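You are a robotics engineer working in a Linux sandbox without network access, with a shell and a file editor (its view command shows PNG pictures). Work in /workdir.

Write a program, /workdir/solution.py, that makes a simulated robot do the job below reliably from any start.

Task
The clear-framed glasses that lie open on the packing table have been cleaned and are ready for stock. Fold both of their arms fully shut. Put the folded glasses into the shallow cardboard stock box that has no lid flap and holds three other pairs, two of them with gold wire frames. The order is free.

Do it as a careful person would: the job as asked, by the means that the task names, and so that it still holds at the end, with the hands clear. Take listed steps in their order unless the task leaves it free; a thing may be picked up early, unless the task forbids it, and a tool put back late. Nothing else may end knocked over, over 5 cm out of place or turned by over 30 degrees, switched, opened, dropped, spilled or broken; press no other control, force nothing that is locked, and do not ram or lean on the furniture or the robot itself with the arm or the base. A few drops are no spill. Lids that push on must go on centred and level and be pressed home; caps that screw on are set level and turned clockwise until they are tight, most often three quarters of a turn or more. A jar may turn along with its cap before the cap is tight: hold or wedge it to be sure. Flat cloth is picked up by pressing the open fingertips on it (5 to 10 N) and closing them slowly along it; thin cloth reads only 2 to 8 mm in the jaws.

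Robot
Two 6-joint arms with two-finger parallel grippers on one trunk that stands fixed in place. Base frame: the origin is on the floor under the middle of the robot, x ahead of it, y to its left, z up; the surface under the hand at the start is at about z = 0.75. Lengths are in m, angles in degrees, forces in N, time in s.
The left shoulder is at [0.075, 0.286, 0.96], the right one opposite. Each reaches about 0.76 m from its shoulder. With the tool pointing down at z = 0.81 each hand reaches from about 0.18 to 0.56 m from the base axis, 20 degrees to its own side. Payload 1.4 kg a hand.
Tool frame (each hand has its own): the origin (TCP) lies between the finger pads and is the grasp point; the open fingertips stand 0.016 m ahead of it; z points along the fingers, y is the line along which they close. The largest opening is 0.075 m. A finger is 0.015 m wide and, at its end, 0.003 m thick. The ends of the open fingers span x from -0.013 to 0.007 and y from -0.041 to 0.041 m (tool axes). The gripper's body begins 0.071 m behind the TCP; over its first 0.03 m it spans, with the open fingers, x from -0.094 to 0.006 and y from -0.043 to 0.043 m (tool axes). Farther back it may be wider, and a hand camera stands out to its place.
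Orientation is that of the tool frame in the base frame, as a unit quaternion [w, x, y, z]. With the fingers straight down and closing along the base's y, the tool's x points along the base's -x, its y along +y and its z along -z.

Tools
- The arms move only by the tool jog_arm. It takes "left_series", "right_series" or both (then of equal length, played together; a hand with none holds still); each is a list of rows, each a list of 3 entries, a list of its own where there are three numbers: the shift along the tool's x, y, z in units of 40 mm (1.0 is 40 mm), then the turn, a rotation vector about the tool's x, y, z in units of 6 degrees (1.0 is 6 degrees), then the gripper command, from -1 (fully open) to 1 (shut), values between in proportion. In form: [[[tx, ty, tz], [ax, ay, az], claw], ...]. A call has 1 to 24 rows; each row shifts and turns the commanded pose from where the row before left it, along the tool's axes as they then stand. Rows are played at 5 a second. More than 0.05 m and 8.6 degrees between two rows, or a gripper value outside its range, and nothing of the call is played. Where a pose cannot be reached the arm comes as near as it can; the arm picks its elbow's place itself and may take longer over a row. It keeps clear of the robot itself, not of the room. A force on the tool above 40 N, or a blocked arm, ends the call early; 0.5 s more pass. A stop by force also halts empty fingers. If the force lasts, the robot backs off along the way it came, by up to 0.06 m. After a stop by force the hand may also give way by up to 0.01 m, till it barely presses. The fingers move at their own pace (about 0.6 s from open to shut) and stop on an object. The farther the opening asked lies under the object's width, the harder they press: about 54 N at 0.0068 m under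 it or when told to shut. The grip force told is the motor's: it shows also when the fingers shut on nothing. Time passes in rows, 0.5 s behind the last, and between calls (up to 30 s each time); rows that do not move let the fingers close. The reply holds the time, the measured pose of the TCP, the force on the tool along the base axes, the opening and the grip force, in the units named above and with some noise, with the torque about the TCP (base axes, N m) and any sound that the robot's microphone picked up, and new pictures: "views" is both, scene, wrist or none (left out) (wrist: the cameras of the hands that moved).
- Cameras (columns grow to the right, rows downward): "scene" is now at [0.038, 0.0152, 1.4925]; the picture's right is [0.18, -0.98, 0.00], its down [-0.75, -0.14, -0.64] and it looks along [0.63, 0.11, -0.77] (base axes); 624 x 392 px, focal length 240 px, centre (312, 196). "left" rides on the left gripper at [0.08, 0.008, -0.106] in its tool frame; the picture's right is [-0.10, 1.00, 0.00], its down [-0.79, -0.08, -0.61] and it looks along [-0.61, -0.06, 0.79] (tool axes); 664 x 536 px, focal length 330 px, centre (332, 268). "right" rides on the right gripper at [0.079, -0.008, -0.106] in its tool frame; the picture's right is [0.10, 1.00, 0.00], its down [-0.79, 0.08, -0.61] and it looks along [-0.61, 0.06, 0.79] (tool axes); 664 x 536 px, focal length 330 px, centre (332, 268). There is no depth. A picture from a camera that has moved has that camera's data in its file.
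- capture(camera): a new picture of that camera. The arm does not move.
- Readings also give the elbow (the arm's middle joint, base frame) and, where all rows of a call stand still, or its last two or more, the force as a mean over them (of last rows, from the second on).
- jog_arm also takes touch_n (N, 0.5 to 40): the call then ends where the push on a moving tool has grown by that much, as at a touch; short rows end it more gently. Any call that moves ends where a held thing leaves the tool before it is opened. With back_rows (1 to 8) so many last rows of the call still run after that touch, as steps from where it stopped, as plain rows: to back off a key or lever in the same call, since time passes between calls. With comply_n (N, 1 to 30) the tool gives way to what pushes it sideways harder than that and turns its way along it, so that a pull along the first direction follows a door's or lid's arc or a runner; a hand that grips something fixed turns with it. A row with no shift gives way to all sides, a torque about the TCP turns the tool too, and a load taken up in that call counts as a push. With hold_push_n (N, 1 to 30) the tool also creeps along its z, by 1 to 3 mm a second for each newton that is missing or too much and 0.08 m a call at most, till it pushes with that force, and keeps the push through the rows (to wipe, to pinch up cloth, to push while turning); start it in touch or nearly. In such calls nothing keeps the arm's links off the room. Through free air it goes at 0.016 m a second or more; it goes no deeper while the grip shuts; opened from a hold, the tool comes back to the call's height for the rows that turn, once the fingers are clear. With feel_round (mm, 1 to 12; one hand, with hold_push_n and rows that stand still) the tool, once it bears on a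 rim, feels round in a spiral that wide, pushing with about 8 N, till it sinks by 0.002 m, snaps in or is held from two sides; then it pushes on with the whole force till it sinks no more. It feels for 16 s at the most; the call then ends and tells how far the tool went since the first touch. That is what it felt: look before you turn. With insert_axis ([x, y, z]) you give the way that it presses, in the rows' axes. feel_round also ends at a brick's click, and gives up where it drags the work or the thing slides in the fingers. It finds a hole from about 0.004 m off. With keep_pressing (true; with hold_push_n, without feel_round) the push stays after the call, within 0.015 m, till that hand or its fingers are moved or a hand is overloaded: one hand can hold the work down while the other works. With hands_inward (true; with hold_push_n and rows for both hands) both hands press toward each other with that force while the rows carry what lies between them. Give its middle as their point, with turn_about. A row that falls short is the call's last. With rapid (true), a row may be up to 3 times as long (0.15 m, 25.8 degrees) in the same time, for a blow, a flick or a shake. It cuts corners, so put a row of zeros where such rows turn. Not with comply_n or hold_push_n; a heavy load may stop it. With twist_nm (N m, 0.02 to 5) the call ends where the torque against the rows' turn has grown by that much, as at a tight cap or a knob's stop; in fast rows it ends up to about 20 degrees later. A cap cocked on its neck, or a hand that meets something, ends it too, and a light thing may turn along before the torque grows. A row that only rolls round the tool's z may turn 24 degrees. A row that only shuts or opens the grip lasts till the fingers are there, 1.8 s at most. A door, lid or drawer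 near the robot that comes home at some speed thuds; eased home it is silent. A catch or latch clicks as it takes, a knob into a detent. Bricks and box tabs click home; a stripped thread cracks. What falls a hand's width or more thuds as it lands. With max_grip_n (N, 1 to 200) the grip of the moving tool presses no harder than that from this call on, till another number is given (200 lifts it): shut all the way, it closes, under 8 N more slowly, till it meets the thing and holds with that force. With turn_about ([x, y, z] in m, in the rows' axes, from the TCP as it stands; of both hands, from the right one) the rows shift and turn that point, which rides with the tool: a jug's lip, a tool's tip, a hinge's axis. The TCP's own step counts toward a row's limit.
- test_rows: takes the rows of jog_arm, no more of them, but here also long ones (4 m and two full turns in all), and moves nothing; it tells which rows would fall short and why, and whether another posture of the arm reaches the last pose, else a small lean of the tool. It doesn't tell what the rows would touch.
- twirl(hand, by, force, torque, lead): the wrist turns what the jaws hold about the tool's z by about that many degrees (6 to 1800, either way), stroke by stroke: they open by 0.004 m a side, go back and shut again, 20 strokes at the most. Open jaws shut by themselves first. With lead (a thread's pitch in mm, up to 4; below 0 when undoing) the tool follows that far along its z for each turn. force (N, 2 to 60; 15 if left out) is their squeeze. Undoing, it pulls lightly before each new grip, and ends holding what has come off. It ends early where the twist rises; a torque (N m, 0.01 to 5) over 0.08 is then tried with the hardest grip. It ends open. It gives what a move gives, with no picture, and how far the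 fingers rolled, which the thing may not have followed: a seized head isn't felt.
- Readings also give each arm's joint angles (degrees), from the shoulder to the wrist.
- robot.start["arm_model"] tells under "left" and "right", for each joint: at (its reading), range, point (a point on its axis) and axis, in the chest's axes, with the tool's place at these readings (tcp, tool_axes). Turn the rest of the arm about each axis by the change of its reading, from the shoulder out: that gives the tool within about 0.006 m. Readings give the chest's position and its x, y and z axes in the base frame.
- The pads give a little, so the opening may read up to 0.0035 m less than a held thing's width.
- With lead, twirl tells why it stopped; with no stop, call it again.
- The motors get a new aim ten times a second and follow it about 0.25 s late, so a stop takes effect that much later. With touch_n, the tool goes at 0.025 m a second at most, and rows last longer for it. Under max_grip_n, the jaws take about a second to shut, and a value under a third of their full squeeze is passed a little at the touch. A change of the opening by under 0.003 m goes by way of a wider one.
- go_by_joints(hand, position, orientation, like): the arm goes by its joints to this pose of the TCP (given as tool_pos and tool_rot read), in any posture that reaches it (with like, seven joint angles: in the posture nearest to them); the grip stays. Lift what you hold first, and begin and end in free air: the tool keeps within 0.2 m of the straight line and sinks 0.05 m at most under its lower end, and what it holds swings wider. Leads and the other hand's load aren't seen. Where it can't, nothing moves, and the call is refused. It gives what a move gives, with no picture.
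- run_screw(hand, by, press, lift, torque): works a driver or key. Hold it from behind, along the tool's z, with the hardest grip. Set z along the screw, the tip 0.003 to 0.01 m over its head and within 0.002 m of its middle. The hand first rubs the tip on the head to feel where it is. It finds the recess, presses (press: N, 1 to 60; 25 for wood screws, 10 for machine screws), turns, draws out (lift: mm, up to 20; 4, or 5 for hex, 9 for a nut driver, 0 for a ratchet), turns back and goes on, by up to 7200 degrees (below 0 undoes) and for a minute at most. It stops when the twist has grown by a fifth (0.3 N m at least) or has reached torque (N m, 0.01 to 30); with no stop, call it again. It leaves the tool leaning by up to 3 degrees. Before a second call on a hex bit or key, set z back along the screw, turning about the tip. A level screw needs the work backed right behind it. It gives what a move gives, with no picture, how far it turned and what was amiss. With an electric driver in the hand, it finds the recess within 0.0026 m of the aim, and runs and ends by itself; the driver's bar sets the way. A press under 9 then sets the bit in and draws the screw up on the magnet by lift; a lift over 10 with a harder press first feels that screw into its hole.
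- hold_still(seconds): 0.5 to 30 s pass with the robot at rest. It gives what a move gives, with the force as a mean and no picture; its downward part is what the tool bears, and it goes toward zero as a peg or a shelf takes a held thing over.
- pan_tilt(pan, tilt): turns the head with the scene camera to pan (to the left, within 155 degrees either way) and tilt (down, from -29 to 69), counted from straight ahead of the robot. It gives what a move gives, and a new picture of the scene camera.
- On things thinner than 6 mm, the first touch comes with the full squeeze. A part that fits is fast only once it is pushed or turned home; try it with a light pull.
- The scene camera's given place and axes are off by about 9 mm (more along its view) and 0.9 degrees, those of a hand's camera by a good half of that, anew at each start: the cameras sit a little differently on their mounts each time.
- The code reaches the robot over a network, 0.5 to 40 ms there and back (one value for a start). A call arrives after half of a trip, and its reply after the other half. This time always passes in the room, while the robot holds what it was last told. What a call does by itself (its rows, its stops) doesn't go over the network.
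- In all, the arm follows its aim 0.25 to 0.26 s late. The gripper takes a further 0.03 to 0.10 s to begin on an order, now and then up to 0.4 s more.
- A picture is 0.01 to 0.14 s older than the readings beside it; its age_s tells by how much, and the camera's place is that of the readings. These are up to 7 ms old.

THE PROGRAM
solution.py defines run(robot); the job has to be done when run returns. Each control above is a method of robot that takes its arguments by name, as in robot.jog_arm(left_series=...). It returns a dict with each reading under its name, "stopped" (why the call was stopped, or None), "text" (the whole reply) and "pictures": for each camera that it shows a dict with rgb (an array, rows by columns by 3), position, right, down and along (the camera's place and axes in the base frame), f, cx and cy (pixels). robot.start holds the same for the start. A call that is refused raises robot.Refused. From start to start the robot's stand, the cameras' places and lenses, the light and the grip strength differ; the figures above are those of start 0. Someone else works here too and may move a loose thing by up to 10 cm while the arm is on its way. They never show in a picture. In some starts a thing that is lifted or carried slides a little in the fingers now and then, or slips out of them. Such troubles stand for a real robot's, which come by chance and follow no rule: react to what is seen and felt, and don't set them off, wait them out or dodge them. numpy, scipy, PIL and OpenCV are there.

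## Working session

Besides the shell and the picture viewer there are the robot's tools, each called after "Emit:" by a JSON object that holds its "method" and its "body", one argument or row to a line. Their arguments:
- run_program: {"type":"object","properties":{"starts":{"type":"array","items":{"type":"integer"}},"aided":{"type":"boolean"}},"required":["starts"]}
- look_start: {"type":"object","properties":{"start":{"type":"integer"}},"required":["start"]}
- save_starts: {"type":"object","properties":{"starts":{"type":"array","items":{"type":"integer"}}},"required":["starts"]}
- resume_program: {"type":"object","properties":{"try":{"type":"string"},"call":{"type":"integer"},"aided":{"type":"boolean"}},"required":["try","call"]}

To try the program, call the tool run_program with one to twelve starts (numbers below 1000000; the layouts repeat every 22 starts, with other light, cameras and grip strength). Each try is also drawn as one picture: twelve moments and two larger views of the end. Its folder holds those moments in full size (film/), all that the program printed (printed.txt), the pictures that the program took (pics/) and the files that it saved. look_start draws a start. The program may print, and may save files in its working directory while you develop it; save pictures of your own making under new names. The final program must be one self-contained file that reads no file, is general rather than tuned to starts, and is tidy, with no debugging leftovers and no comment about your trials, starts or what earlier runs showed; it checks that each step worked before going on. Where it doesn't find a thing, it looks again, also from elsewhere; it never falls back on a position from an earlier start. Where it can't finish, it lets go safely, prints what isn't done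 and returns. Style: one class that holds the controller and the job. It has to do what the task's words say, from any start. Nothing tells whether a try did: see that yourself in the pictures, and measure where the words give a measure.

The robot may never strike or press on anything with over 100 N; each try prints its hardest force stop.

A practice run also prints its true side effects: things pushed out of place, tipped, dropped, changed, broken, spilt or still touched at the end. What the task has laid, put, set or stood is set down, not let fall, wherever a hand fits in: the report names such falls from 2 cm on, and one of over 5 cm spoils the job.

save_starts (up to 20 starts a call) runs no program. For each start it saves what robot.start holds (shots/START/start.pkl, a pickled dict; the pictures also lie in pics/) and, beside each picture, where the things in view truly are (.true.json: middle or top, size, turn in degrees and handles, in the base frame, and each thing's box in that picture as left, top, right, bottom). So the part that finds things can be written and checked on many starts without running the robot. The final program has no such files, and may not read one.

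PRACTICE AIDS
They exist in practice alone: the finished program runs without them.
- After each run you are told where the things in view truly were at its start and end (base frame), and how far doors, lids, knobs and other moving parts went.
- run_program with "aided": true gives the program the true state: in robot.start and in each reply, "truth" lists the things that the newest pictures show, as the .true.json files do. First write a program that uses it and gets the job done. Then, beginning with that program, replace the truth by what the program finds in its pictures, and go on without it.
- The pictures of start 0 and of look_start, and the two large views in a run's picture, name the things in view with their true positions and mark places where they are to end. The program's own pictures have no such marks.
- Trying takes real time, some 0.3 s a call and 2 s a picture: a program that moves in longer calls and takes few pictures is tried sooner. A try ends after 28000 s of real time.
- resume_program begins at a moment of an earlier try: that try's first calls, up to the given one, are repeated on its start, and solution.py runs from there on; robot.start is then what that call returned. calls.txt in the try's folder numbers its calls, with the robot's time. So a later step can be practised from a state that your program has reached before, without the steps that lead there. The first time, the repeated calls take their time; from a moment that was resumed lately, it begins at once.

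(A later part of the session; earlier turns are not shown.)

Emit:
{"method": "run_program", "body": {
  "starts": [0],
  "aided": true
}}

```text
start 0: the program ran to its end; ended at 110 s after 114 calls; force stops 0; side effects: clear glasses is still touched; picture: runs/009_start0/film.png
truly, at the start (base frame, m): right temple arm middle [0.559, -0.068, 0.758], turned to 0.5 degrees (shut 88.0, open 0.0); left temple arm middle [0.477, -0.164, 0.757], turned to 4.0 degrees (shut 85.0, open 0.0); clear glasses middle [0.568, -0.16, 0.773], turned -129.0 degrees; left stock box top [0.694, 0.086, 0.753], turned -135.0 degrees; gold wire glasses middle [0.636, 0.144, 0.766], turned -133.0 degrees
truly, at the end (base frame, m): right temple arm middle [0.46, -0.044, 0.774], turned to 71.6 degrees (shut 88.0, open 0.0); left temple arm middle [0.411, -0.05, 0.784], turned to 35.3 degrees (shut 85.0, open 0.0); clear glasses middle [0.473, -0.066, 0.775], turned -133.0 degrees; left stock box top [0.694, 0.086, 0.753], turned -135.0 degrees; gold wire glasses middle [0.636, 0.144, 0.766], turned -133.0 degrees; gold pilot sunglasses middle [0.686, 0.094, 0.766], turned -137.0 degrees; left stock box middle [0.694, 0.086, 0.779], turned -135.0 degrees; brown oval glasses middle [0.735, 0.045, 0.766], turned -135.0 degrees; right temple arm middle [0.745, 0.042, 0.761], turned to 87.6 degrees (shut 88.0, open 0.0); box near end wall middle [0.82, -0.093, 0.803], turned to 0.0 degrees (shut 0.0, open 90.0); box near end wall middle [0.822, -0.092, 0.806], turned to 3.0 degrees (shut 0.0, open 90.0); cutting mat middle [0.668, -0.406, 0.751], turned -135.0 degrees; corner tab middle [0.86, -0.065, 0.805], turned to 0.0 degrees (shut 0.0, open 90.0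); box front wall middle [0.844, -0.199, 0.806], turned to -0.0 degrees (shut 0.0, open 90.0); stiff box blank middle [0.883, -0.163, 0.752], turned -136.0 degrees; top box blank middle [0.881, -0.171, 0.805], turned -143.0 degrees
truly, parts that move: right temple arm turns from 88 (shut) to 0 (open) degrees: 0.5 at the start, 0.5 to 71.6 on the way, 71.6 at the end; left temple arm turns from 85 (shut) to 0 (open) degrees: 4 at the start, -0 to 85 on the way, 35.3 at the end; right temple arm turns from 88 (shut) to 0 (open) degrees: 0.5 at the start, 0.5 to 0.5 on the way, 0.5 at the end; corner tab turns from 0 (shut) to 90 (open) degrees: 0 at the start, 0 to 0 on the way, 0 at the end; corner tab turns from 0 (shut) to 90 (open) degrees: 5 at the start, 0 to 5 on the way, 0 at the end; box near end wall turns from 0 (shut) to 90 (open) degrees: 3 at the start, 3 to 3 on the way, 3 at the end; right temple arm turns from 88 (shut) to 0 (open) degrees: 87.6 at the start, 87.6 to 87.6 on the way, 87.6 at the end; box front wall turns from 0 (shut) to 90 (open) degrees: 0 at the start, 0 to 0 on the way, 0 at the end
[ 3.1 56.6] sup[0.95 0.62 0.62] | G[0.478, -0.073, 0.784] y-133.0 t108 l=3.4 r=53.4
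    left p[ 0.4274 -0.0553  0.7964] err[ 0.  -0.2  1.3] [-0.2 -0.2 -0.2] F[-2.5, 2.7, 1.7] w0.0 g0.1 
[15] t64.0 left  p[ 0.4694 -0.0707  0.7761] yaw 45.0 z[ 0.27 -0.2   0.94] folds[ 1.1 70.1] sup[0.56 0.79 0.38] | G[0.478, -0.073, 0.784] y-133.0 t108 l=3.4 r=68.1
[16] t65.2 right  p[ 0.4685 -0.0683  0.7749] yaw 48.2 z[ 0.3  -0.23  0.92] folds[ 2.4 71. ] sup[1.   0.58 0.79] | G[0.478, -0.073, 0.784] y-133.0 t108 l=3.4 r=68.1
    left p[ 0.3529 -0.0903  0.864 ] err[1.  0.7 0.5] [ 0.  -0.  -0.1] F[-3.2, 3.8, 0.0] w0.0 g0.0 
[17] t70.7 left  p[ 0.4721 -0.0723  0.7707] yaw 44.7 z[ 0.23 -0.22  0.95] folds[ 2.  73.8] sup[0.42 1.   0.12] | G[0.478, -0.073, 0.784] y-133.0 t108 l=3.4 r=68.2
    left p[ 0.3417 -0.0847  0.8047] err[ 2.2 -2.3 -0.4] [-3.7 -3.3  0.4] F[4.2, -4.5, 0.3] w0.0 g0.1 
[18] t77.1 left  p[ 0.468  -0.0693  0.7694] yaw 42.8 z[ 0.21 -0.16  0.97] folds[-4.1 44.8] sup[0.44 0.29 0.33] | G[0.479, -0.07, 0.783] y-134.0 t103 l=-0.0 r=68.2
    left p[ 0.387  -0.0307  0.8037] err[ 4.1 -4.1  5.1] [-8.1 -8.4 -1.1] F[0.8, -5.3, 4.9] w0.0 g0.0 
[19] t85.3 left  p[ 0.4636 -0.0502  0.7666] yaw 42.8 z[ 0.18 -0.17  0.97] folds[23.2 69.8] sup[0.56 0.75 0.42] | G[0.471, -0.056, 0.78] y-134.0 t102 l=27.0 r=68.3
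[20] t86.6 right  p[ 0.4644 -0.0568  0.768 ] yaw 48.1 z[ 0.26 -0.22  0.94] folds[27.2 69.8] sup[0.93 0.54 0.75] | G[0.471, -0.056, 0.78] y-134.0 t102 l=27.0 r=68.3
    left p[ 0.425  -0.0043  0.7918] err[ 4.1 -4.8  4.2] [-9.5 -9.2 -2.1] F[-0.3, -6.5, 7.5] w0.0 g0.0 
[21] t94.8 left  p[ 0.4693 -0.0453  0.762 ] yaw 42.9 z[ 0.12 -0.11  0.99] folds[34.9 69.5] sup[0.71 0.92 0.67] | G[0.475, -0.052, 0.776] y-135.0 t97 l=37.7 r=68.4
[22] t96.0 right  p[ 0.4677 -0.0552  0.7639] yaw 47.8 z[ 0.25 -0.2   0.95] folds[38.5 70.9] sup[0.93 0.75 0.75] | G[0.475, -0.052, 0.776] y-135.0 t97 l=37.7 r=68.4
    left p[ 0.4569 -0.0047  0.7804] err[ 4.3 -5.6  7. ] [-11.1 -11.6  -3. ] F[-1.0, -7.0, 10.3] w0.0 g0.1 
[23] t104.1 left  p[ 0.4711 -0.0494  0.759 ] yaw 47.9 z[ 0.09 -0.    1.  ] folds[48.9 70.9] sup[0.68 0.96 0.83] | G[0.474, -0.054, 0.774] y-132.0 t90 l=53.2 r=71.6
[24] t105.3 right  p[ 0.4682 -0.0609  0.7642] yaw 49.2 z[ 0.23 -0.14  0.96] folds[52.8 75. ] sup[0.78 0.83 0.96] | G[0.474, -0.054, 0.774] y-132.0 t89 l=53.1 r=71.6
[25] t109.6 left  p[ 0.4653 -0.0605  0.7656] yaw 43.7 z[ 0.2  -0.14  0.97] folds[42.8 51.6] sup[0.88 0.54 0.79] | G[0.473, -0.066, 0.775] y-133.0 t109 l=35.3 r=71.6
```

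```bash
cd /workdir && ls dev runs && cat dev/core.py
```

```text
dev:
base.py
core.py
dbg.py
e1.py
e2.py
e3.py
e4.py
e5.py
fitmodel.py
kin.py
mock.py
mont.py
t1.py

runs:
003_start2
004_start2
005_start0
005_start1
005_start3
006_start2
007_start17
008_start17
009_start0
"""Fold the clear-framed glasses and put them into the open stock box."""
from collections import namedtuple

import cv2
import numpy as np
from scipy.ndimage import map_coordinates
from scipy.optimize import least_squares
from scipy.spatial.transform import Rotation

HANDS = ("left", "right")
TABLE_Z = 0.75
UP = np.array([0.0, 0.0, 1.0])
JAW_SPAN = 0.075
JOINTS = [0, 1, 3, 4, 5, 6]

# Hand cameras: place and axes (right, down, along) in the left tool's frame; the right one is its mirror image.
CAMERA_PLACE = np.array([0.0795, 0.0077, -0.106])
CAMERA_AXES = np.array([[-0.097, 0.995, 0.0], [-0.787, -0.077, -0.612], [-0.609, -0.060, 0.791]])
# The open fingers in the left hand's picture: each apex in the tool frame, and the outline below it in pixels.
FINGER_APEX = np.array([[0.0065, -0.0391, 0.016], [0.0065, 0.0391, 0.016]])
FINGER_OUTLINE = (
    [(-32, 40), (-24, 30), (-17, 20), (-9.7, 10), (-3.2, 1), (0, 0), (3.4, 1.3), (6.3, 10), (9.2, 20), (10, 30)],
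    [(-4.4, 30), (-5.2, 20), (-4.5, 10), (-3.8, 1.3), (0, 0), (2.7, 1), (10.2, 10), (18.7, 20), (27, 30), (37, 40)])

# The glasses' own frame: origin between the hinges, x from the left hinge to the right one,
# y back along the open arms, z along the hinge pins toward the lower edge of the lenses.
HINGE_X = 0.0673
SIDES = np.array([-1, 1])
SHUT = np.array([85.0, 88.0])
RIM = 1e-3 * np.array([
    [59.5, -6.4, 12.7], [56.8, -6.7, 21.9], [51.3, -7.3, 29.5], [43.4, -8.0, 34.1], [34.5, -8.7, 35.7],
    [25.6, -9.2, 34.4], [17.8, -9.6, 29.4], [12.7, -9.7, 21.7], [9.6, -9.8, 12.7], [9.9, -9.8, 2.5],
    [16.4, -9.6, -5.5], [26.1, -9.2, -7.7], [34.5, -8.7, -7.5], [43.1, -8.1, -8.1], [52.7, -7.2, -5.5],
    [58.8, -6.5, 2.6], [59.5, -6.4, 12.7]])
BRIDGE = 1e-3 * np.array([[-6, -10.7, 3.7], [-2, -10.7, 2.8], [2, -10.7, 2.8], [6, -10.7, 3.7]])
TEMPLE = 1e-3 * np.array([[0.5, 6, 0], [0.3, 69, 0], [-0.1, 81, 0.2], [-0.7, 93, 2.7], [-1.1, 105, 8.0],
                          [-1.4, 117, 16.0], [-1.6, 128, 25.5]])

Pose = namedtuple("Pose", "p R")
Camera = namedtuple("Camera", "rgb p R f centre")
Sighting = namedtuple("Sighting", "pose folds support")


class Trouble(Exception):
    """A step could not be done."""


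def turn(axis, degrees):
    return Rotation.from_rotvec(np.radians(degrees) * np.asarray(axis, float)).as_matrix()


def heading(degrees):
    return np.array([np.cos(np.radians(degrees)), np.sin(np.radians(degrees)), 0.0])


def azimuth(vector):
    return float(np.degrees(np.arctan2(vector[1], vector[0])))


def wrap(degrees):
    return (degrees + 180.0) % 360.0 - 180.0


def rotvec(R):
    return Rotation.from_matrix(R).as_rotvec()


def pointing(yaw, lean=0.0, toward=None):
    """Tool axes with the fingers down and the camera facing `yaw`, then leant so that the tips point `toward`."""
    toward = yaw if toward is None else toward
    return turn(heading(toward - 90), lean) @ turn(UP, yaw) @ np.diag([-1.0, 1.0, -1.0])


def apply(pose, points):
    return np.asarray(points) @ pose.R.T + pose.p


def compose(a, b):
    return Pose(apply(a, b.p), a.R @ b.R)


def inverse(pose):
    return Pose(-pose.R.T @ pose.p, pose.R.T)


def shifted(pose, by):
    return Pose(pose.p + by, pose.R)


def resample(line, count):
    """Evenly spaced points on a polyline, and its direction at each."""
    line = np.asarray(line, float)
    run_ = np.r_[0, np.cumsum(np.linalg.norm(np.diff(line, axis=0), axis=1))]
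    at = (np.arange(2 * count + 1) / (2 * count)) * run_[-1]
    dense = np.stack([np.interp(at, run_, column) for column in line.T], axis=1)
    along = dense[2::2] - dense[:-2:2]
    return dense[1::2], along / np.linalg.norm(along, axis=1, keepdims=True)


def project(camera, points):
    local = (np.asarray(points) - camera.p) @ camera.R
    return camera.f * local[..., :2] / np.maximum(local[..., 2:], 0.01) + camera.centre


def back_project(camera, pixels, height):
    pixels = np.asarray(pixels, float)
    rays = np.concatenate([(pixels - camera.centre) / camera.f, np.ones(pixels.shape[:-1] + (1,))], -1) @ camera.R.T
    return camera.p + rays * (height - camera.p[2]) / np.minimum(rays[..., 2:], -1e-3)


def sample(image, pixels, order=1):
    return map_coordinates(image, [pixels[..., 1], pixels[..., 0]], order=order)


def temple_points(points, side, fold, origin=1.0):
    """Points of an arm of the glasses, folded by so many degrees, in the glasses' frame."""
    return (np.asarray(points) @ turn(UP, fold).T + [origin * HINGE_X, 0, 0]) * [side, 1, 1]


FRONT_POINTS, FRONT_ALONG = (np.vstack(part) for part in zip(
    resample(RIM * [-1, 1, 1], 28), resample(RIM, 28), resample(BRIDGE, 3)))
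TEMPLE_POINTS, TEMPLE_ALONG = resample(TEMPLE, 24)
PART = np.r_[np.zeros(len(FRONT_POINTS), int), np.ones(24, int), np.full(24, 2)]


def wire(folds):
    """The whole wire model: points and directions."""
    points = [temple_points(TEMPLE_POINTS, side, fold) for side, fold in zip(SIDES, folds)]
    along = [temple_points(TEMPLE_ALONG, side, fold, 0.0) for side, fold in zip(SIDES, folds)]
    return np.vstack([FRONT_POINTS] + points), np.vstack([FRONT_ALONG] + along)


# How the glasses can rest on a table: height of their origin, and their axes at zero yaw.
RESTS = {
    "standing": Pose(np.array([0, 0, 0.0085]), turn([1, 0, 0], -5.8)),
}


def pale_lines(camera, distance):
    """0..1 where something thin is paler than its surroundings, smoothed to peak along its middle."""
    scale = camera.f / distance
    grey = np.log(cv2.GaussianBlur(camera.rgb.min(axis=2).astype(np.float32), (0, 0), 0.6) + 12.0)
    size = 2 * int(round(0.007 * scale)) + 3
    rise = cv2.morphologyEx(grey, cv2.MORPH_TOPHAT, cv2.getStructuringElement(cv2.MORPH_ELLIPSE, (size, size)))
    return cv2.GaussianBlur(np.clip((rise - 0.14) / 0.3, 0, 1), (0, 0), max(0.0013 * scale, 0.5))


def fit_glasses(camera, lines, pose, folds, spread=(0.012, 5.0, 8.0), reaches=(7, 5, 3.5, 2.5, 2)):
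    """Pull the wire model onto the pale lines. `spread` is the doubt in place (m), axes and folds (degrees)."""
    doubt = np.repeat(spread, (3, 3, 2))
    scale = camera.f / np.linalg.norm(pose.p - camera.p)

    def model(x):
        change = x * doubt
        moved = Pose(pose.p + change[:3], Rotation.from_rotvec(np.radians(change[3:6])).as_matrix() @ pose.R)
        return moved, np.asarray(folds) + change[6:]

    def pixels(x):
        moved, angles = model(x)
        return project(camera, apply(moved, wire(angles)[0]))

    x = np.zeros(8)
    for reach in reaches:
        moved, angles = model(x)
        points, along = wire(angles)
        at = project(camera, apply(moved, points))
        tangent = project(camera, apply(moved, points + 1e-3 * along)) - at
        normal = tangent[:, ::-1] * [-1, 1] / (np.linalg.norm(tangent, axis=1, keepdims=True) + 1e-9)
        steps = np.linspace(-1, 1, 41) * max(reach * 1e-3 * scale, 1.5)
        profile = sample(lines, at[:, None] + normal[:, None] * steps[:, None])
        peak = (profile[:, 1:-1] >= profile[:, :-2]) & (profile[:, 1:-1] > profile[:, 2:]) & (profile[:, 1:-1] > 0.3)
        offset = steps[1:-1][np.where(peak, np.abs(steps[1:-1]), np.inf).argmin(axis=1)]
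        close = np.linalg.norm(at[:, None] - at, axis=2) < 0.0048 * scale
        merged = (close & (np.linalg.norm(points[:, None] - points, axis=2) > 0.009)).any(axis=1)
        usable = peak.any(axis=1) * np.where(merged, 0.1, 1.0)
        target = at + normal * offset[:, None]
        noise = max(0.00025 * reach * scale, 0.4)
        for _ in range(3):
            now = pixels(x)
            miss = ((now - target) * normal).sum(axis=1)
            slope = np.stack([((pixels(x + 0.01 * e) - now) * normal).sum(axis=1) / 0.01 for e in np.eye(8)], axis=1)
            weight = usable / (noise ** 2 + miss ** 2) / 4
            x -= np.linalg.solve(slope.T @ (weight[:, None] * slope) + np.eye(8), slope.T @ (weight * miss) + x)
    seen = sample(lines, pixels(x)) > 0.4
    return Sighting(*model(x), np.array([seen[PART == part].mean() for part in range(3)]))


def search_glasses(camera, lines, places, yaws, rest, fold_choices, keep=4):
    """Try the glasses resting at each place and yaw, with each fold of either arm, and fit the best few."""
    wide = line_evidence(lines, camera.f / np.linalg.norm(places.mean(axis=0) - camera.p))
    places = places + rest.p
    temples = np.array([[temple_points(TEMPLE_POINTS[2::3], side, fold) for fold in fold_choices] for side in SIDES])
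    found = []
    for yaw in yaws:
        R = turn(UP, yaw) @ rest.R
        front = sample(wide, project(camera, places[:, None] + FRONT_POINTS[::2] @ R.T), 0).mean(axis=1)
        best = np.argsort(-front)[:40]
        arms = sample(wide, project(camera, places[best, None, None, None] + temples @ R.T), 0).mean(axis=3)
        score = front[best] + 0.5 * arms.max(axis=2).sum(axis=1)
        i = score.argmax()
        found.append((score[i], Pose(places[best[i]], R), np.asarray(fold_choices, float)[arms[i].argmax(axis=1)]))
    found.sort(key=lambda entry: -entry[0])
    return [entry[1:] for entry in found[:keep]]


def track_glasses(camera, pose, folds, slack, spread=(0.012, 5.0, 8.0)):
    """Find the glasses within `slack` of where they are thought to be, with the arms at any fold."""
    distance = np.linalg.norm(pose.p - camera.p)
    lines = pale_lines(camera, distance)
    wide = line_evidence(lines, camera.f / distance)
    ray = (pose.p - camera.p) / distance
    across = np.linalg.svd(ray[None])[2][1:]
    shifts = grid(np.zeros(3), slack, 0.002)[:, :2] @ across
    choices = np.arange(0.0, 91.0, 3.0)
    temples = np.array([[temple_points(TEMPLE_POINTS[1::2], side, fold) for fold in choices] for side in SIDES])
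    doubt = 0.04 * np.minimum(((choices - np.asarray(folds)[:, None]) / spread[2]) ** 2, 4.0)
    found = []
    for depth in (-slack / 2, 0, slack / 2):
        for roll in (-4, 0, 4):
            R, places = turn(ray, roll) @ pose.R, pose.p + depth * ray + shifts
            front = sample(wide, project(camera, places[:, None] + FRONT_POINTS @ R.T), 0).mean(axis=1)
            best = np.argsort(-front)[:100]
            arms = sample(wide, project(camera, places[best, None, None, None] + temples @ R.T), 0).mean(axis=3) - doubt
            score = front[best] + 0.5 * arms.max(axis=2).sum(axis=1)
            i = score.argmax()
            found.append((score[i], Pose(places[best[i]], R), choices[arms[i].argmax(axis=1)]))
    found.sort(key=lambda entry: -entry[0])
    starts = [(pose, folds)] + [entry[1:] for entry in found[:3]]
    fits = [fit_glasses(camera, lines, *start, spread) for start in starts]
    best = max(fits, key=lambda fit: sample(lines, project(camera, apply(fit.pose, wire(fit.folds)[0]))).mean())
    return fit_glasses(camera, lines, best.pose, best.folds, spread, (3, 2, 2))


def line_evidence(lines, scale):
    """The pale lines made wider, and counted against clutter, for coarse searches."""
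    size = 2 * int(round(0.001 * scale + 0.3)) + 1
    wide = cv2.GaussianBlur(cv2.dilate(lines, np.ones((size, size))), (0, 0), max(0.002 * scale, 0.6))
    return wide - cv2.GaussianBlur(wide, (0, 0), 0.012 * scale)


def grid(centre, half, step):
    offsets = np.arange(-half, half + step / 2, step)
    x, y = np.meshgrid(centre[0] + offsets, centre[1] + offsets)
    return np.stack([x.ravel(), y.ravel(), np.full(x.size, centre[2])], axis=1)


class Job:
    def __init__(self, robot):
        self.robot = robot
        self.reply = robot.start
        self.aim = {hand: self.tool(hand) for hand in HANDS}
        self.opening = {hand: min(self.reply[hand + "_width"], JAW_SPAN) for hand in HANDS}
        self.mount = {}
        for hand, mirror in zip(HANDS, (1, -1)):
            flip = np.array([1, mirror, 1])
            axes = (CAMERA_AXES * flip).T * [mirror, 1, 1]
            self.mount[hand] = Pose(CAMERA_PLACE * flip, Rotation.from_matrix(axes).as_matrix())

    # ---------------------------------------------------------------- the arms

    def tool(self, hand):
        w, x, y, z = self.reply[hand + "_tool_rot"]
        return Pose(np.array(self.reply[hand + "_tool_pos"]), Rotation.from_quat([x, y, z, w]).as_matrix())

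    def joints(self, hand):
        return np.array(self.reply[hand + "_joint angles"])[JOINTS]

    def forward(self, hand, joints):
        """The tool's pose at these joint angles, with each joint's point and axis."""
        arm = self.robot.start["arm_model"][hand]
        link = Pose(np.array(self.robot.start["chest position"]), np.array(self.robot.start["chest axes"]).T)
        points, axes = [], []
        for index, angle in zip(JOINTS, joints):
            point, axis = np.array(arm["point"][index]), np.array(arm["axis"][index])
            points.append(apply(link, point))
            axes.append(link.R @ axis)
            R = turn(axis, angle - arm["at"][index])
            link = compose(link, Pose(point - R @ point, R))
        return compose(link, Pose(np.array(arm["tcp"]), np.array(arm["tool_axes"]).T)), np.array(points), np.array(axes)

    def solve(self, hand, pose, joints=None, margin=3.0):
        """Joint angles that give this pose and keep a margin to the limits, or None."""
        limits = np.array(self.robot.start["arm_model"][hand]["range"])[JOINTS] + [margin, -margin]
        limits[2, 0] = max(limits[2, 0], 19.0 + margin)
        joints = self.joints(hand) if joints is None else joints
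        for _ in range(40):
            joints = np.clip(joints, limits[:, 0], limits[:, 1])
            now, points, axes = self.forward(hand, joints)
            miss = np.r_[pose.p - now.p, 0.2 * rotvec(pose.R @ now.R.T)]
            if np.linalg.norm(miss) < 3e-4:
                return joints
            slope = np.vstack([np.cross(axes, now.p - points).T, 0.2 * axes.T])
            step = np.degrees(slope.T @ np.linalg.solve(slope @ slope.T + 1e-4 * np.eye(6), miss))
            joints = joints + step * min(1.0, 20.0 / np.abs(step).max())
        return None

    @staticmethod
    def between(start, goal, step):
        spin = rotvec(goal.R @ start.R.T)
        count = int(max(np.linalg.norm(goal.p - start.p) / step, np.degrees(np.linalg.norm(spin)) / min(8, 400 * step))) + 1
        return [Pose(start.p + (goal.p - start.p) * k, Rotation.from_rotvec(spin * k).as_matrix() @ start.R)
                for k in np.arange(1, count + 1) / count]

    def plan(self, hand, waypoints, step):
        """Row-sized poses through the waypoints; where the arm would fall short, the fingers lean outward more."""
        path, last = [], self.aim[hand]
        for goal in waypoints:
            path += self.between(last, goal, step)
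            last = goal
        joints = self.joints(hand)
        for pose in path:
            joints = self.solve(hand, pose, joints, margin=0.5)
            if joints is None:
                raise Trouble(f"the {hand} hand cannot reach {np.round(pose.p, 3)}")
        return path

    def send(self, paths, **options):
        """Play paths of poses, one per hand. Returns why the arms stopped early, or None."""
        length = max(len(path) for path in paths.values())
        for first in range(0, length, 24):
            series = {}
            for hand, path in paths.items():
                rows = series[hand + "_series"] = []
                for index in range(first, min(first + 24, length)):
                    goal = path[min(index, len(path) - 1)]
                    step = compose(inverse(self.aim[hand]), goal)
                    claw = float(np.clip(1 - 2 * self.opening[hand] / JAW_SPAN, -1, 1))
                    rows.append([(step.p / 0.04).tolist(), (np.degrees(rotvec(step.R)) / 6).tolist(), claw])
                    self.aim[hand] = goal
            self.reply = self.robot.jog_arm(**series, **options)
            if self.reply["stopped"]:
                for hand in paths:
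                    self.aim[hand] = self.tool(hand)
                return self.reply["stopped"]
        return None

    def move(self, hand, *waypoints, step=0.03, **options):
        return self.send({hand: self.plan(hand, waypoints, step)}, **options)

    def settle(self, hand, goal, tolerance=0.0015, rounds=4):
        """Lead the command past the goal until the soft joints have come there."""
        for _ in range(rounds):
            miss = goal.p - self.tool(hand).p
            if np.linalg.norm(miss) < tolerance:
                break
            self.move(hand, shifted(self.aim[hand], 0.8 * miss))

    def jaws(self, hand, opening, force=200):
        self.opening[hand] = opening
        self.send({hand: [self.aim[hand]]}, max_grip_n=force)
        return self.reply[hand + "_width"]

    # ---------------------------------------------------------------- the cameras

    @staticmethod
    def camera(picture, pose=None):
        pose = pose or Pose(np.array(picture["position"]), np.c_[picture["right"], picture["down"], picture["along"]])
        return Camera(np.asarray(picture["rgb"]), pose.p, pose.R, picture["f"],
                      np.array([picture["cx"], picture["cy"]]) - 0.5)

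    def look(self, name):
        if name == "scene":
            return self.camera(self.robot.capture(camera=name)["pictures"][name])
        self.reply = self.robot.hold_still(seconds=0.5)
        picture = self.robot.capture(camera=name)["pictures"][name]
        return self.camera(picture, compose(self.tool(name), self.mount[name]))

    def calibrate(self, hand, picture):
        """Correct where the camera sits on the hand from where it shows the open fingertips."""
        mirror = 1 if hand == "left" else -1
        camera = self.camera(picture, self.mount[hand])
        colour = np.log(cv2.GaussianBlur(camera.rgb.astype(np.float32), (0, 0), 0.7) + 10.0)
        apexes, found = FINGER_APEX * [1, mirror, 1], []
        for apex, outline in zip(apexes, FINGER_OUTLINE):
            points, along = resample(np.array(outline) * [mirror, 1], 40)
            normal = 1.5 * along[:, ::-1] * [-1, 1]
            best = project(camera, apex)
            for half, step in ((32, 1.0), (1.5, 0.25)):
                spots = grid([*best, 0], half, step)[:, None, :2] + points
                edge = np.linalg.norm([sample(plane, spots + normal) - sample(plane, spots - normal)
                                       for plane in colour.transpose(2, 0, 1)], axis=0)
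                score = np.sqrt(edge).mean(axis=1)
                best = (spots - points)[score.argmax(), 0]
            if (edge[score.argmax()] > 0.15).mean() < 0.7:
                return False
            found.append(best)

        def mounted(x):
            return camera._replace(p=camera.p + 1e-3 * x[:3], R=camera.R @ turn(UP, x[3]))

        fit = least_squares(lambda x: (project(mounted(x), apexes) - found).ravel(), np.zeros(4)).x
        if np.linalg.norm(fit[:3]) > 18 or abs(fit[3]) > 3:
            return False
        self.mount[hand] = Pose(mounted(fit).p, mounted(fit).R)
        return True
```

```bash
cd /workdir && cat dev/dbg.py dev/e5.py && cat dev/mont.py dev/mock.py
```

```text
import pickle
np.set_printoptions(precision=4, suppress=True, linewidth=170)


class Dev(Job):
    def __init__(self, robot):
        super().__init__(robot)
        self.n = 0; self.log = []; self.truth = robot.start.get("truth")

    def look(self, name):
        if name != "scene":
            self.reply = self.robot.hold_still(seconds=0.5)
        o = self.robot.capture(camera=name); self.truth = o.get("truth")
        cam = self.camera(o["pictures"][name], None if name == "scene" else compose(self.tool(name), self.mount[name]))
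        self.n += 1
        pickle.dump((name, tuple(cam), {k: v for k, v in self.reply.items() if k != "pictures"}, self.truth), open(f"v{self.n:02d}.pkl", "wb"))
        return cam

    def tr(self):
        if not self.truth: return ""
        out = []
        for t in self.truth:
            if t["name"] == "clear glasses": out.append(f"G{t['centre']} y{t['yaw']} t{t['tilt']}")
        g = [t for t in self.truth if t["name"] == "clear glasses"]
        for n in ("left temple arm", "right temple arm"):
            c = [t for t in self.truth if t["name"] == n and (not g or 0.06 < np.linalg.norm(np.array(t["pivot"]) - g[0]["centre"]) < 0.075)]
            if c: out.append(f"{n[0]}={c[0]['now']}")
        return " ".join(out)

    def show(self, cam, s, tag=""):
        im = cam.rgb[:, :, ::-1].copy()
        for u in project(cam, apply(s.pose, wire(s.folds)[0])):
            cv2.circle(im, tuple(np.round(np.clip(u, -999, 999) * 8).astype(int)), 6, (0, 0, 255), -1, cv2.LINE_AA, 3)
        cv2.putText(im, f"{self.n} {tag}", (5, 20), 0, .6, (0, 255, 255), 2)
        cv2.imwrite(f"o{self.n:02d}.png", im)
        print(f"[{self.n}] t{self.reply['t']} {tag} p{s.pose.p} yaw {azimuth(s.pose.R[:,0]):.1f} z{s.pose.R[:,2].round(2)} folds{s.folds.round(1)} sup{s.support.round(2)} | {self.tr()}")

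    def state(self, h, goal=None, tag=""):
        goal = goal or self.aim[h]; t = self.tool(h)
        print(f"   {tag} {h} p{t.p} err{(1e3*(t.p-goal.p)).round(1)} {np.degrees(rotvec(t.R@goal.R.T)).round(1)} F{self.reply[h+'_force']} w{self.reply[h+'_width']} g{self.reply[h+'_grasp_force']} {self.reply['stopped'] or ''}")

    def prep(self):
        for k, (yl, yr, lean) in enumerate(((15, 15, 62), (30, 30, 75), (0, 0, 45))):
            self.send({"left": self.plan("left", [Pose(np.array([.36, .40, 1.12]), pointing(yl, lean))], .04),
                       "right": self.plan("right", [Pose(np.array([.36, -.40, 1.12]), pointing(yr, lean))], .04)})
            ok = [self.calibrate(h, self.robot.capture(camera=h)["pictures"][h]) for h in HANDS]
            print("calib", ok, [self.mount[h].p for h in HANDS])
            if all(ok): break
        self.robot.pan_tilt(pan=0, tilt=54)
        cam = self.look("scene"); lines = pale_lines(cam, .9)
        c = search_glasses(cam, lines, grid([.5, -.1, TABLE_Z], .25, .005), range(0, 360, 6), RESTS["standing"], np.arange(0, 90, 6), 1)
        s = fit_glasses(cam, lines, *c[0], (.003, 2, 6)); self.show(cam, s, "scene")
        return s

    def sight(self, h, s, wide=False, tag="", spread=(0.012, 5.0, 8.0)):
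        cam = self.look(h); lines = pale_lines(cam, np.linalg.norm(s.pose.p - cam.p))
        c = [(s.pose, s.folds)]
        if wide:
            yaw = azimuth(s.pose.R[:, 0])
            c += search_glasses(cam, lines, grid([*s.pose.p[:2], TABLE_Z], .06, .003), yaw + np.arange(-16, 17, 4), RESTS["standing"], np.arange(0, 90, 4))
        s = max((fit_glasses(cam, lines, *k, spread) for k in c), key=lambda f: f.support @ [2, 1, 1])
        s = fit_glasses(cam, lines, s.pose, s.folds, spread, (3, 2, 2))
        self.show(cam, s, h + " " + tag)
        return s

    def track(self, h, s, slack=.012, tag="", spread=(0.012, 5.0, 8.0)):
        cam = self.look(h); s = track_glasses(cam, s.pose, s.folds, slack, spread); self.show(cam, s, h + " " + tag)
        return s

    def go(self, h, g, step=.02, tol=.0015):
        self.move(h, g, step=step); self.settle(h, g, tol); self.state(h, g)


TIP = np.array([.001, 0, .016])
def tip_at(point, R): return Pose(np.asarray(point) - R @ TIP, R)

def run(robot):
    j = Dev(robot); s = j.prep()
    Rg = pointing(0, 15)
    j.opening["right"] = .04
    j.move("right", Pose(np.array([.40, -.25, 1.0]), pointing(20, 30)), compose(s.pose, tip_at([.03, .02, .10], Rg)))
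    s = j.sight("right", s, True)
    j.opening["right"] = .028
    for z in (.05, .018):
        j.go("right", compose(s.pose, tip_at([0, -.0103, z], Rg)))
        s = j.track("right", s)
    j.go("right", compose(s.pose, tip_at([0, -.0103, -.001], Rg)), .008)
    s = j.track("right", s)
    print("rel", compose(inverse(s.pose), j.tool("right")).p + s.pose.R.T @ j.tool("right").R @ TIP)
    j.jaws("right", 0, 15); j.state("right")
    s = j.track("right", s, .006)
    held = compose(inverse(j.tool("right")), s.pose)
    print("rel", apply(inverse(held), TIP), np.degrees(rotvec(held.R.T @ Rg.T)))
    sh = np.array([.06, .3, s.pose.p[2]]); az = azimuth(s.pose.p - sh)
    W = sh + .55 * heading(az) + [0, 0, .012]
    R = turn(heading(az + 90), 5.8 + 18) @ turn(UP, az + 90 - azimuth(s.pose.R[:, 0])) @ s.pose.R
    j.move("right", shifted(j.aim["right"], [0, 0, .015]), step=.01)
    j.go("right", compose(Pose(W, R), inverse(held)), .015)
    s = j.track("right", s._replace(pose=compose(j.tool("right"), held)), .006)
    Rp = pointing(0, 48, -90)
    sl = s._replace(pose=Pose(np.array([*W[:2], .7705]), turn(UP, az + 90) @ turn([1, 0, 0], 18)))
    j.opening["left"] = 0
    j.move("left", Pose(np.array([.36, .22, 1.0]), pointing(20, 30, -20)), compose(sl.pose, Pose(np.array([.06, .16, .07]), Rp)), max_grip_n=10)
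    sl = j.track("left", sl, .036)
    def push(side, fold, z=.004):
        n = temple_points([-1, 0, 0], side, fold, 0.0)
        h = max(n[0] * .015, -n[0] * .007) + abs(n[1]) * .008 + .0015
        return Pose(temple_points([0, .097, z], side, fold) - n * h, Rp)
    for side in (1, -1):
        k = (side + 1) // 2
        j.go("left", compose(sl.pose, push(side, -10, .055)))
        sl = j.track("left", sl)
        j.go("left", compose(sl.pose, push(side, -10)), .01)
        sl = j.track("left", sl)
        for a, b in ((-5, 30), (35, 55), (60, 70)):
            P = [compose(sl.pose, push(side, f)) for f in range(a, b + 1, 5)]
            j.move("left", *P, step=.01); j.settle("left", P[-1]); j.state("left", P[-1])
            f = sl.folds.copy(); f[k] = b
            sl = j.track("left", sl._replace(folds=f), .008)
            s = j.track("right", Sighting(compose(j.tool("right"), held), f, 0), .004, spread=(.003, 3, 8))
        p = push(side, 70)
        j.move("left", compose(sl.pose, shifted(p, [0, .02, 0])), compose(sl.pose, shifted(p, [0, .06, .055])), step=.015)
    sl = j.track("left", sl)
    j.look("scene")
import sys,glob,cv2,numpy as np
d=sys.argv[1]; ids=sys.argv[2].split(',') if len(sys.argv)>2 and sys.argv[2]!='all' else None
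cols=int(sys.argv[3]) if len(sys.argv)>3 else 4
box=[int(v) for v in sys.argv[4].split(',')] if len(sys.argv)>4 else (82,0,500,380)
fs=sorted(glob.glob(d+'/o*.png')) if ids is None else [f'{d}/o{int(i):02d}.png' if i.isdigit() else f'{d}/pics/{i}.png' for i in ids]
ims=[]
for f in fs:
    im=cv2.imread(f); x,y,w,h=box; c=im[y:y+h,x:x+w].copy(); cv2.putText(c,f.split('/')[-1][:-4],(3,h-6),0,.5,(0,255,0),1); ims.append(c)
while len(ims)%cols: ims.append(0*ims[0])
cv2.imwrite('/workdir/tmp/a.png',np.vstack([np.hstack(ims[i:i+cols]) for i in range(0,len(ims),cols)]))
import sys,pickle; sys.path.insert(0,'/workdir/dev')
from core import *
np.set_printoptions(precision=3,suppress=True,linewidth=170)
class _R: pass
def mock(s=0):
    r=_R(); r.start=pickle.load(open(f'/workdir/shots/{s}/start.pkl','rb')); return Job(r)
```

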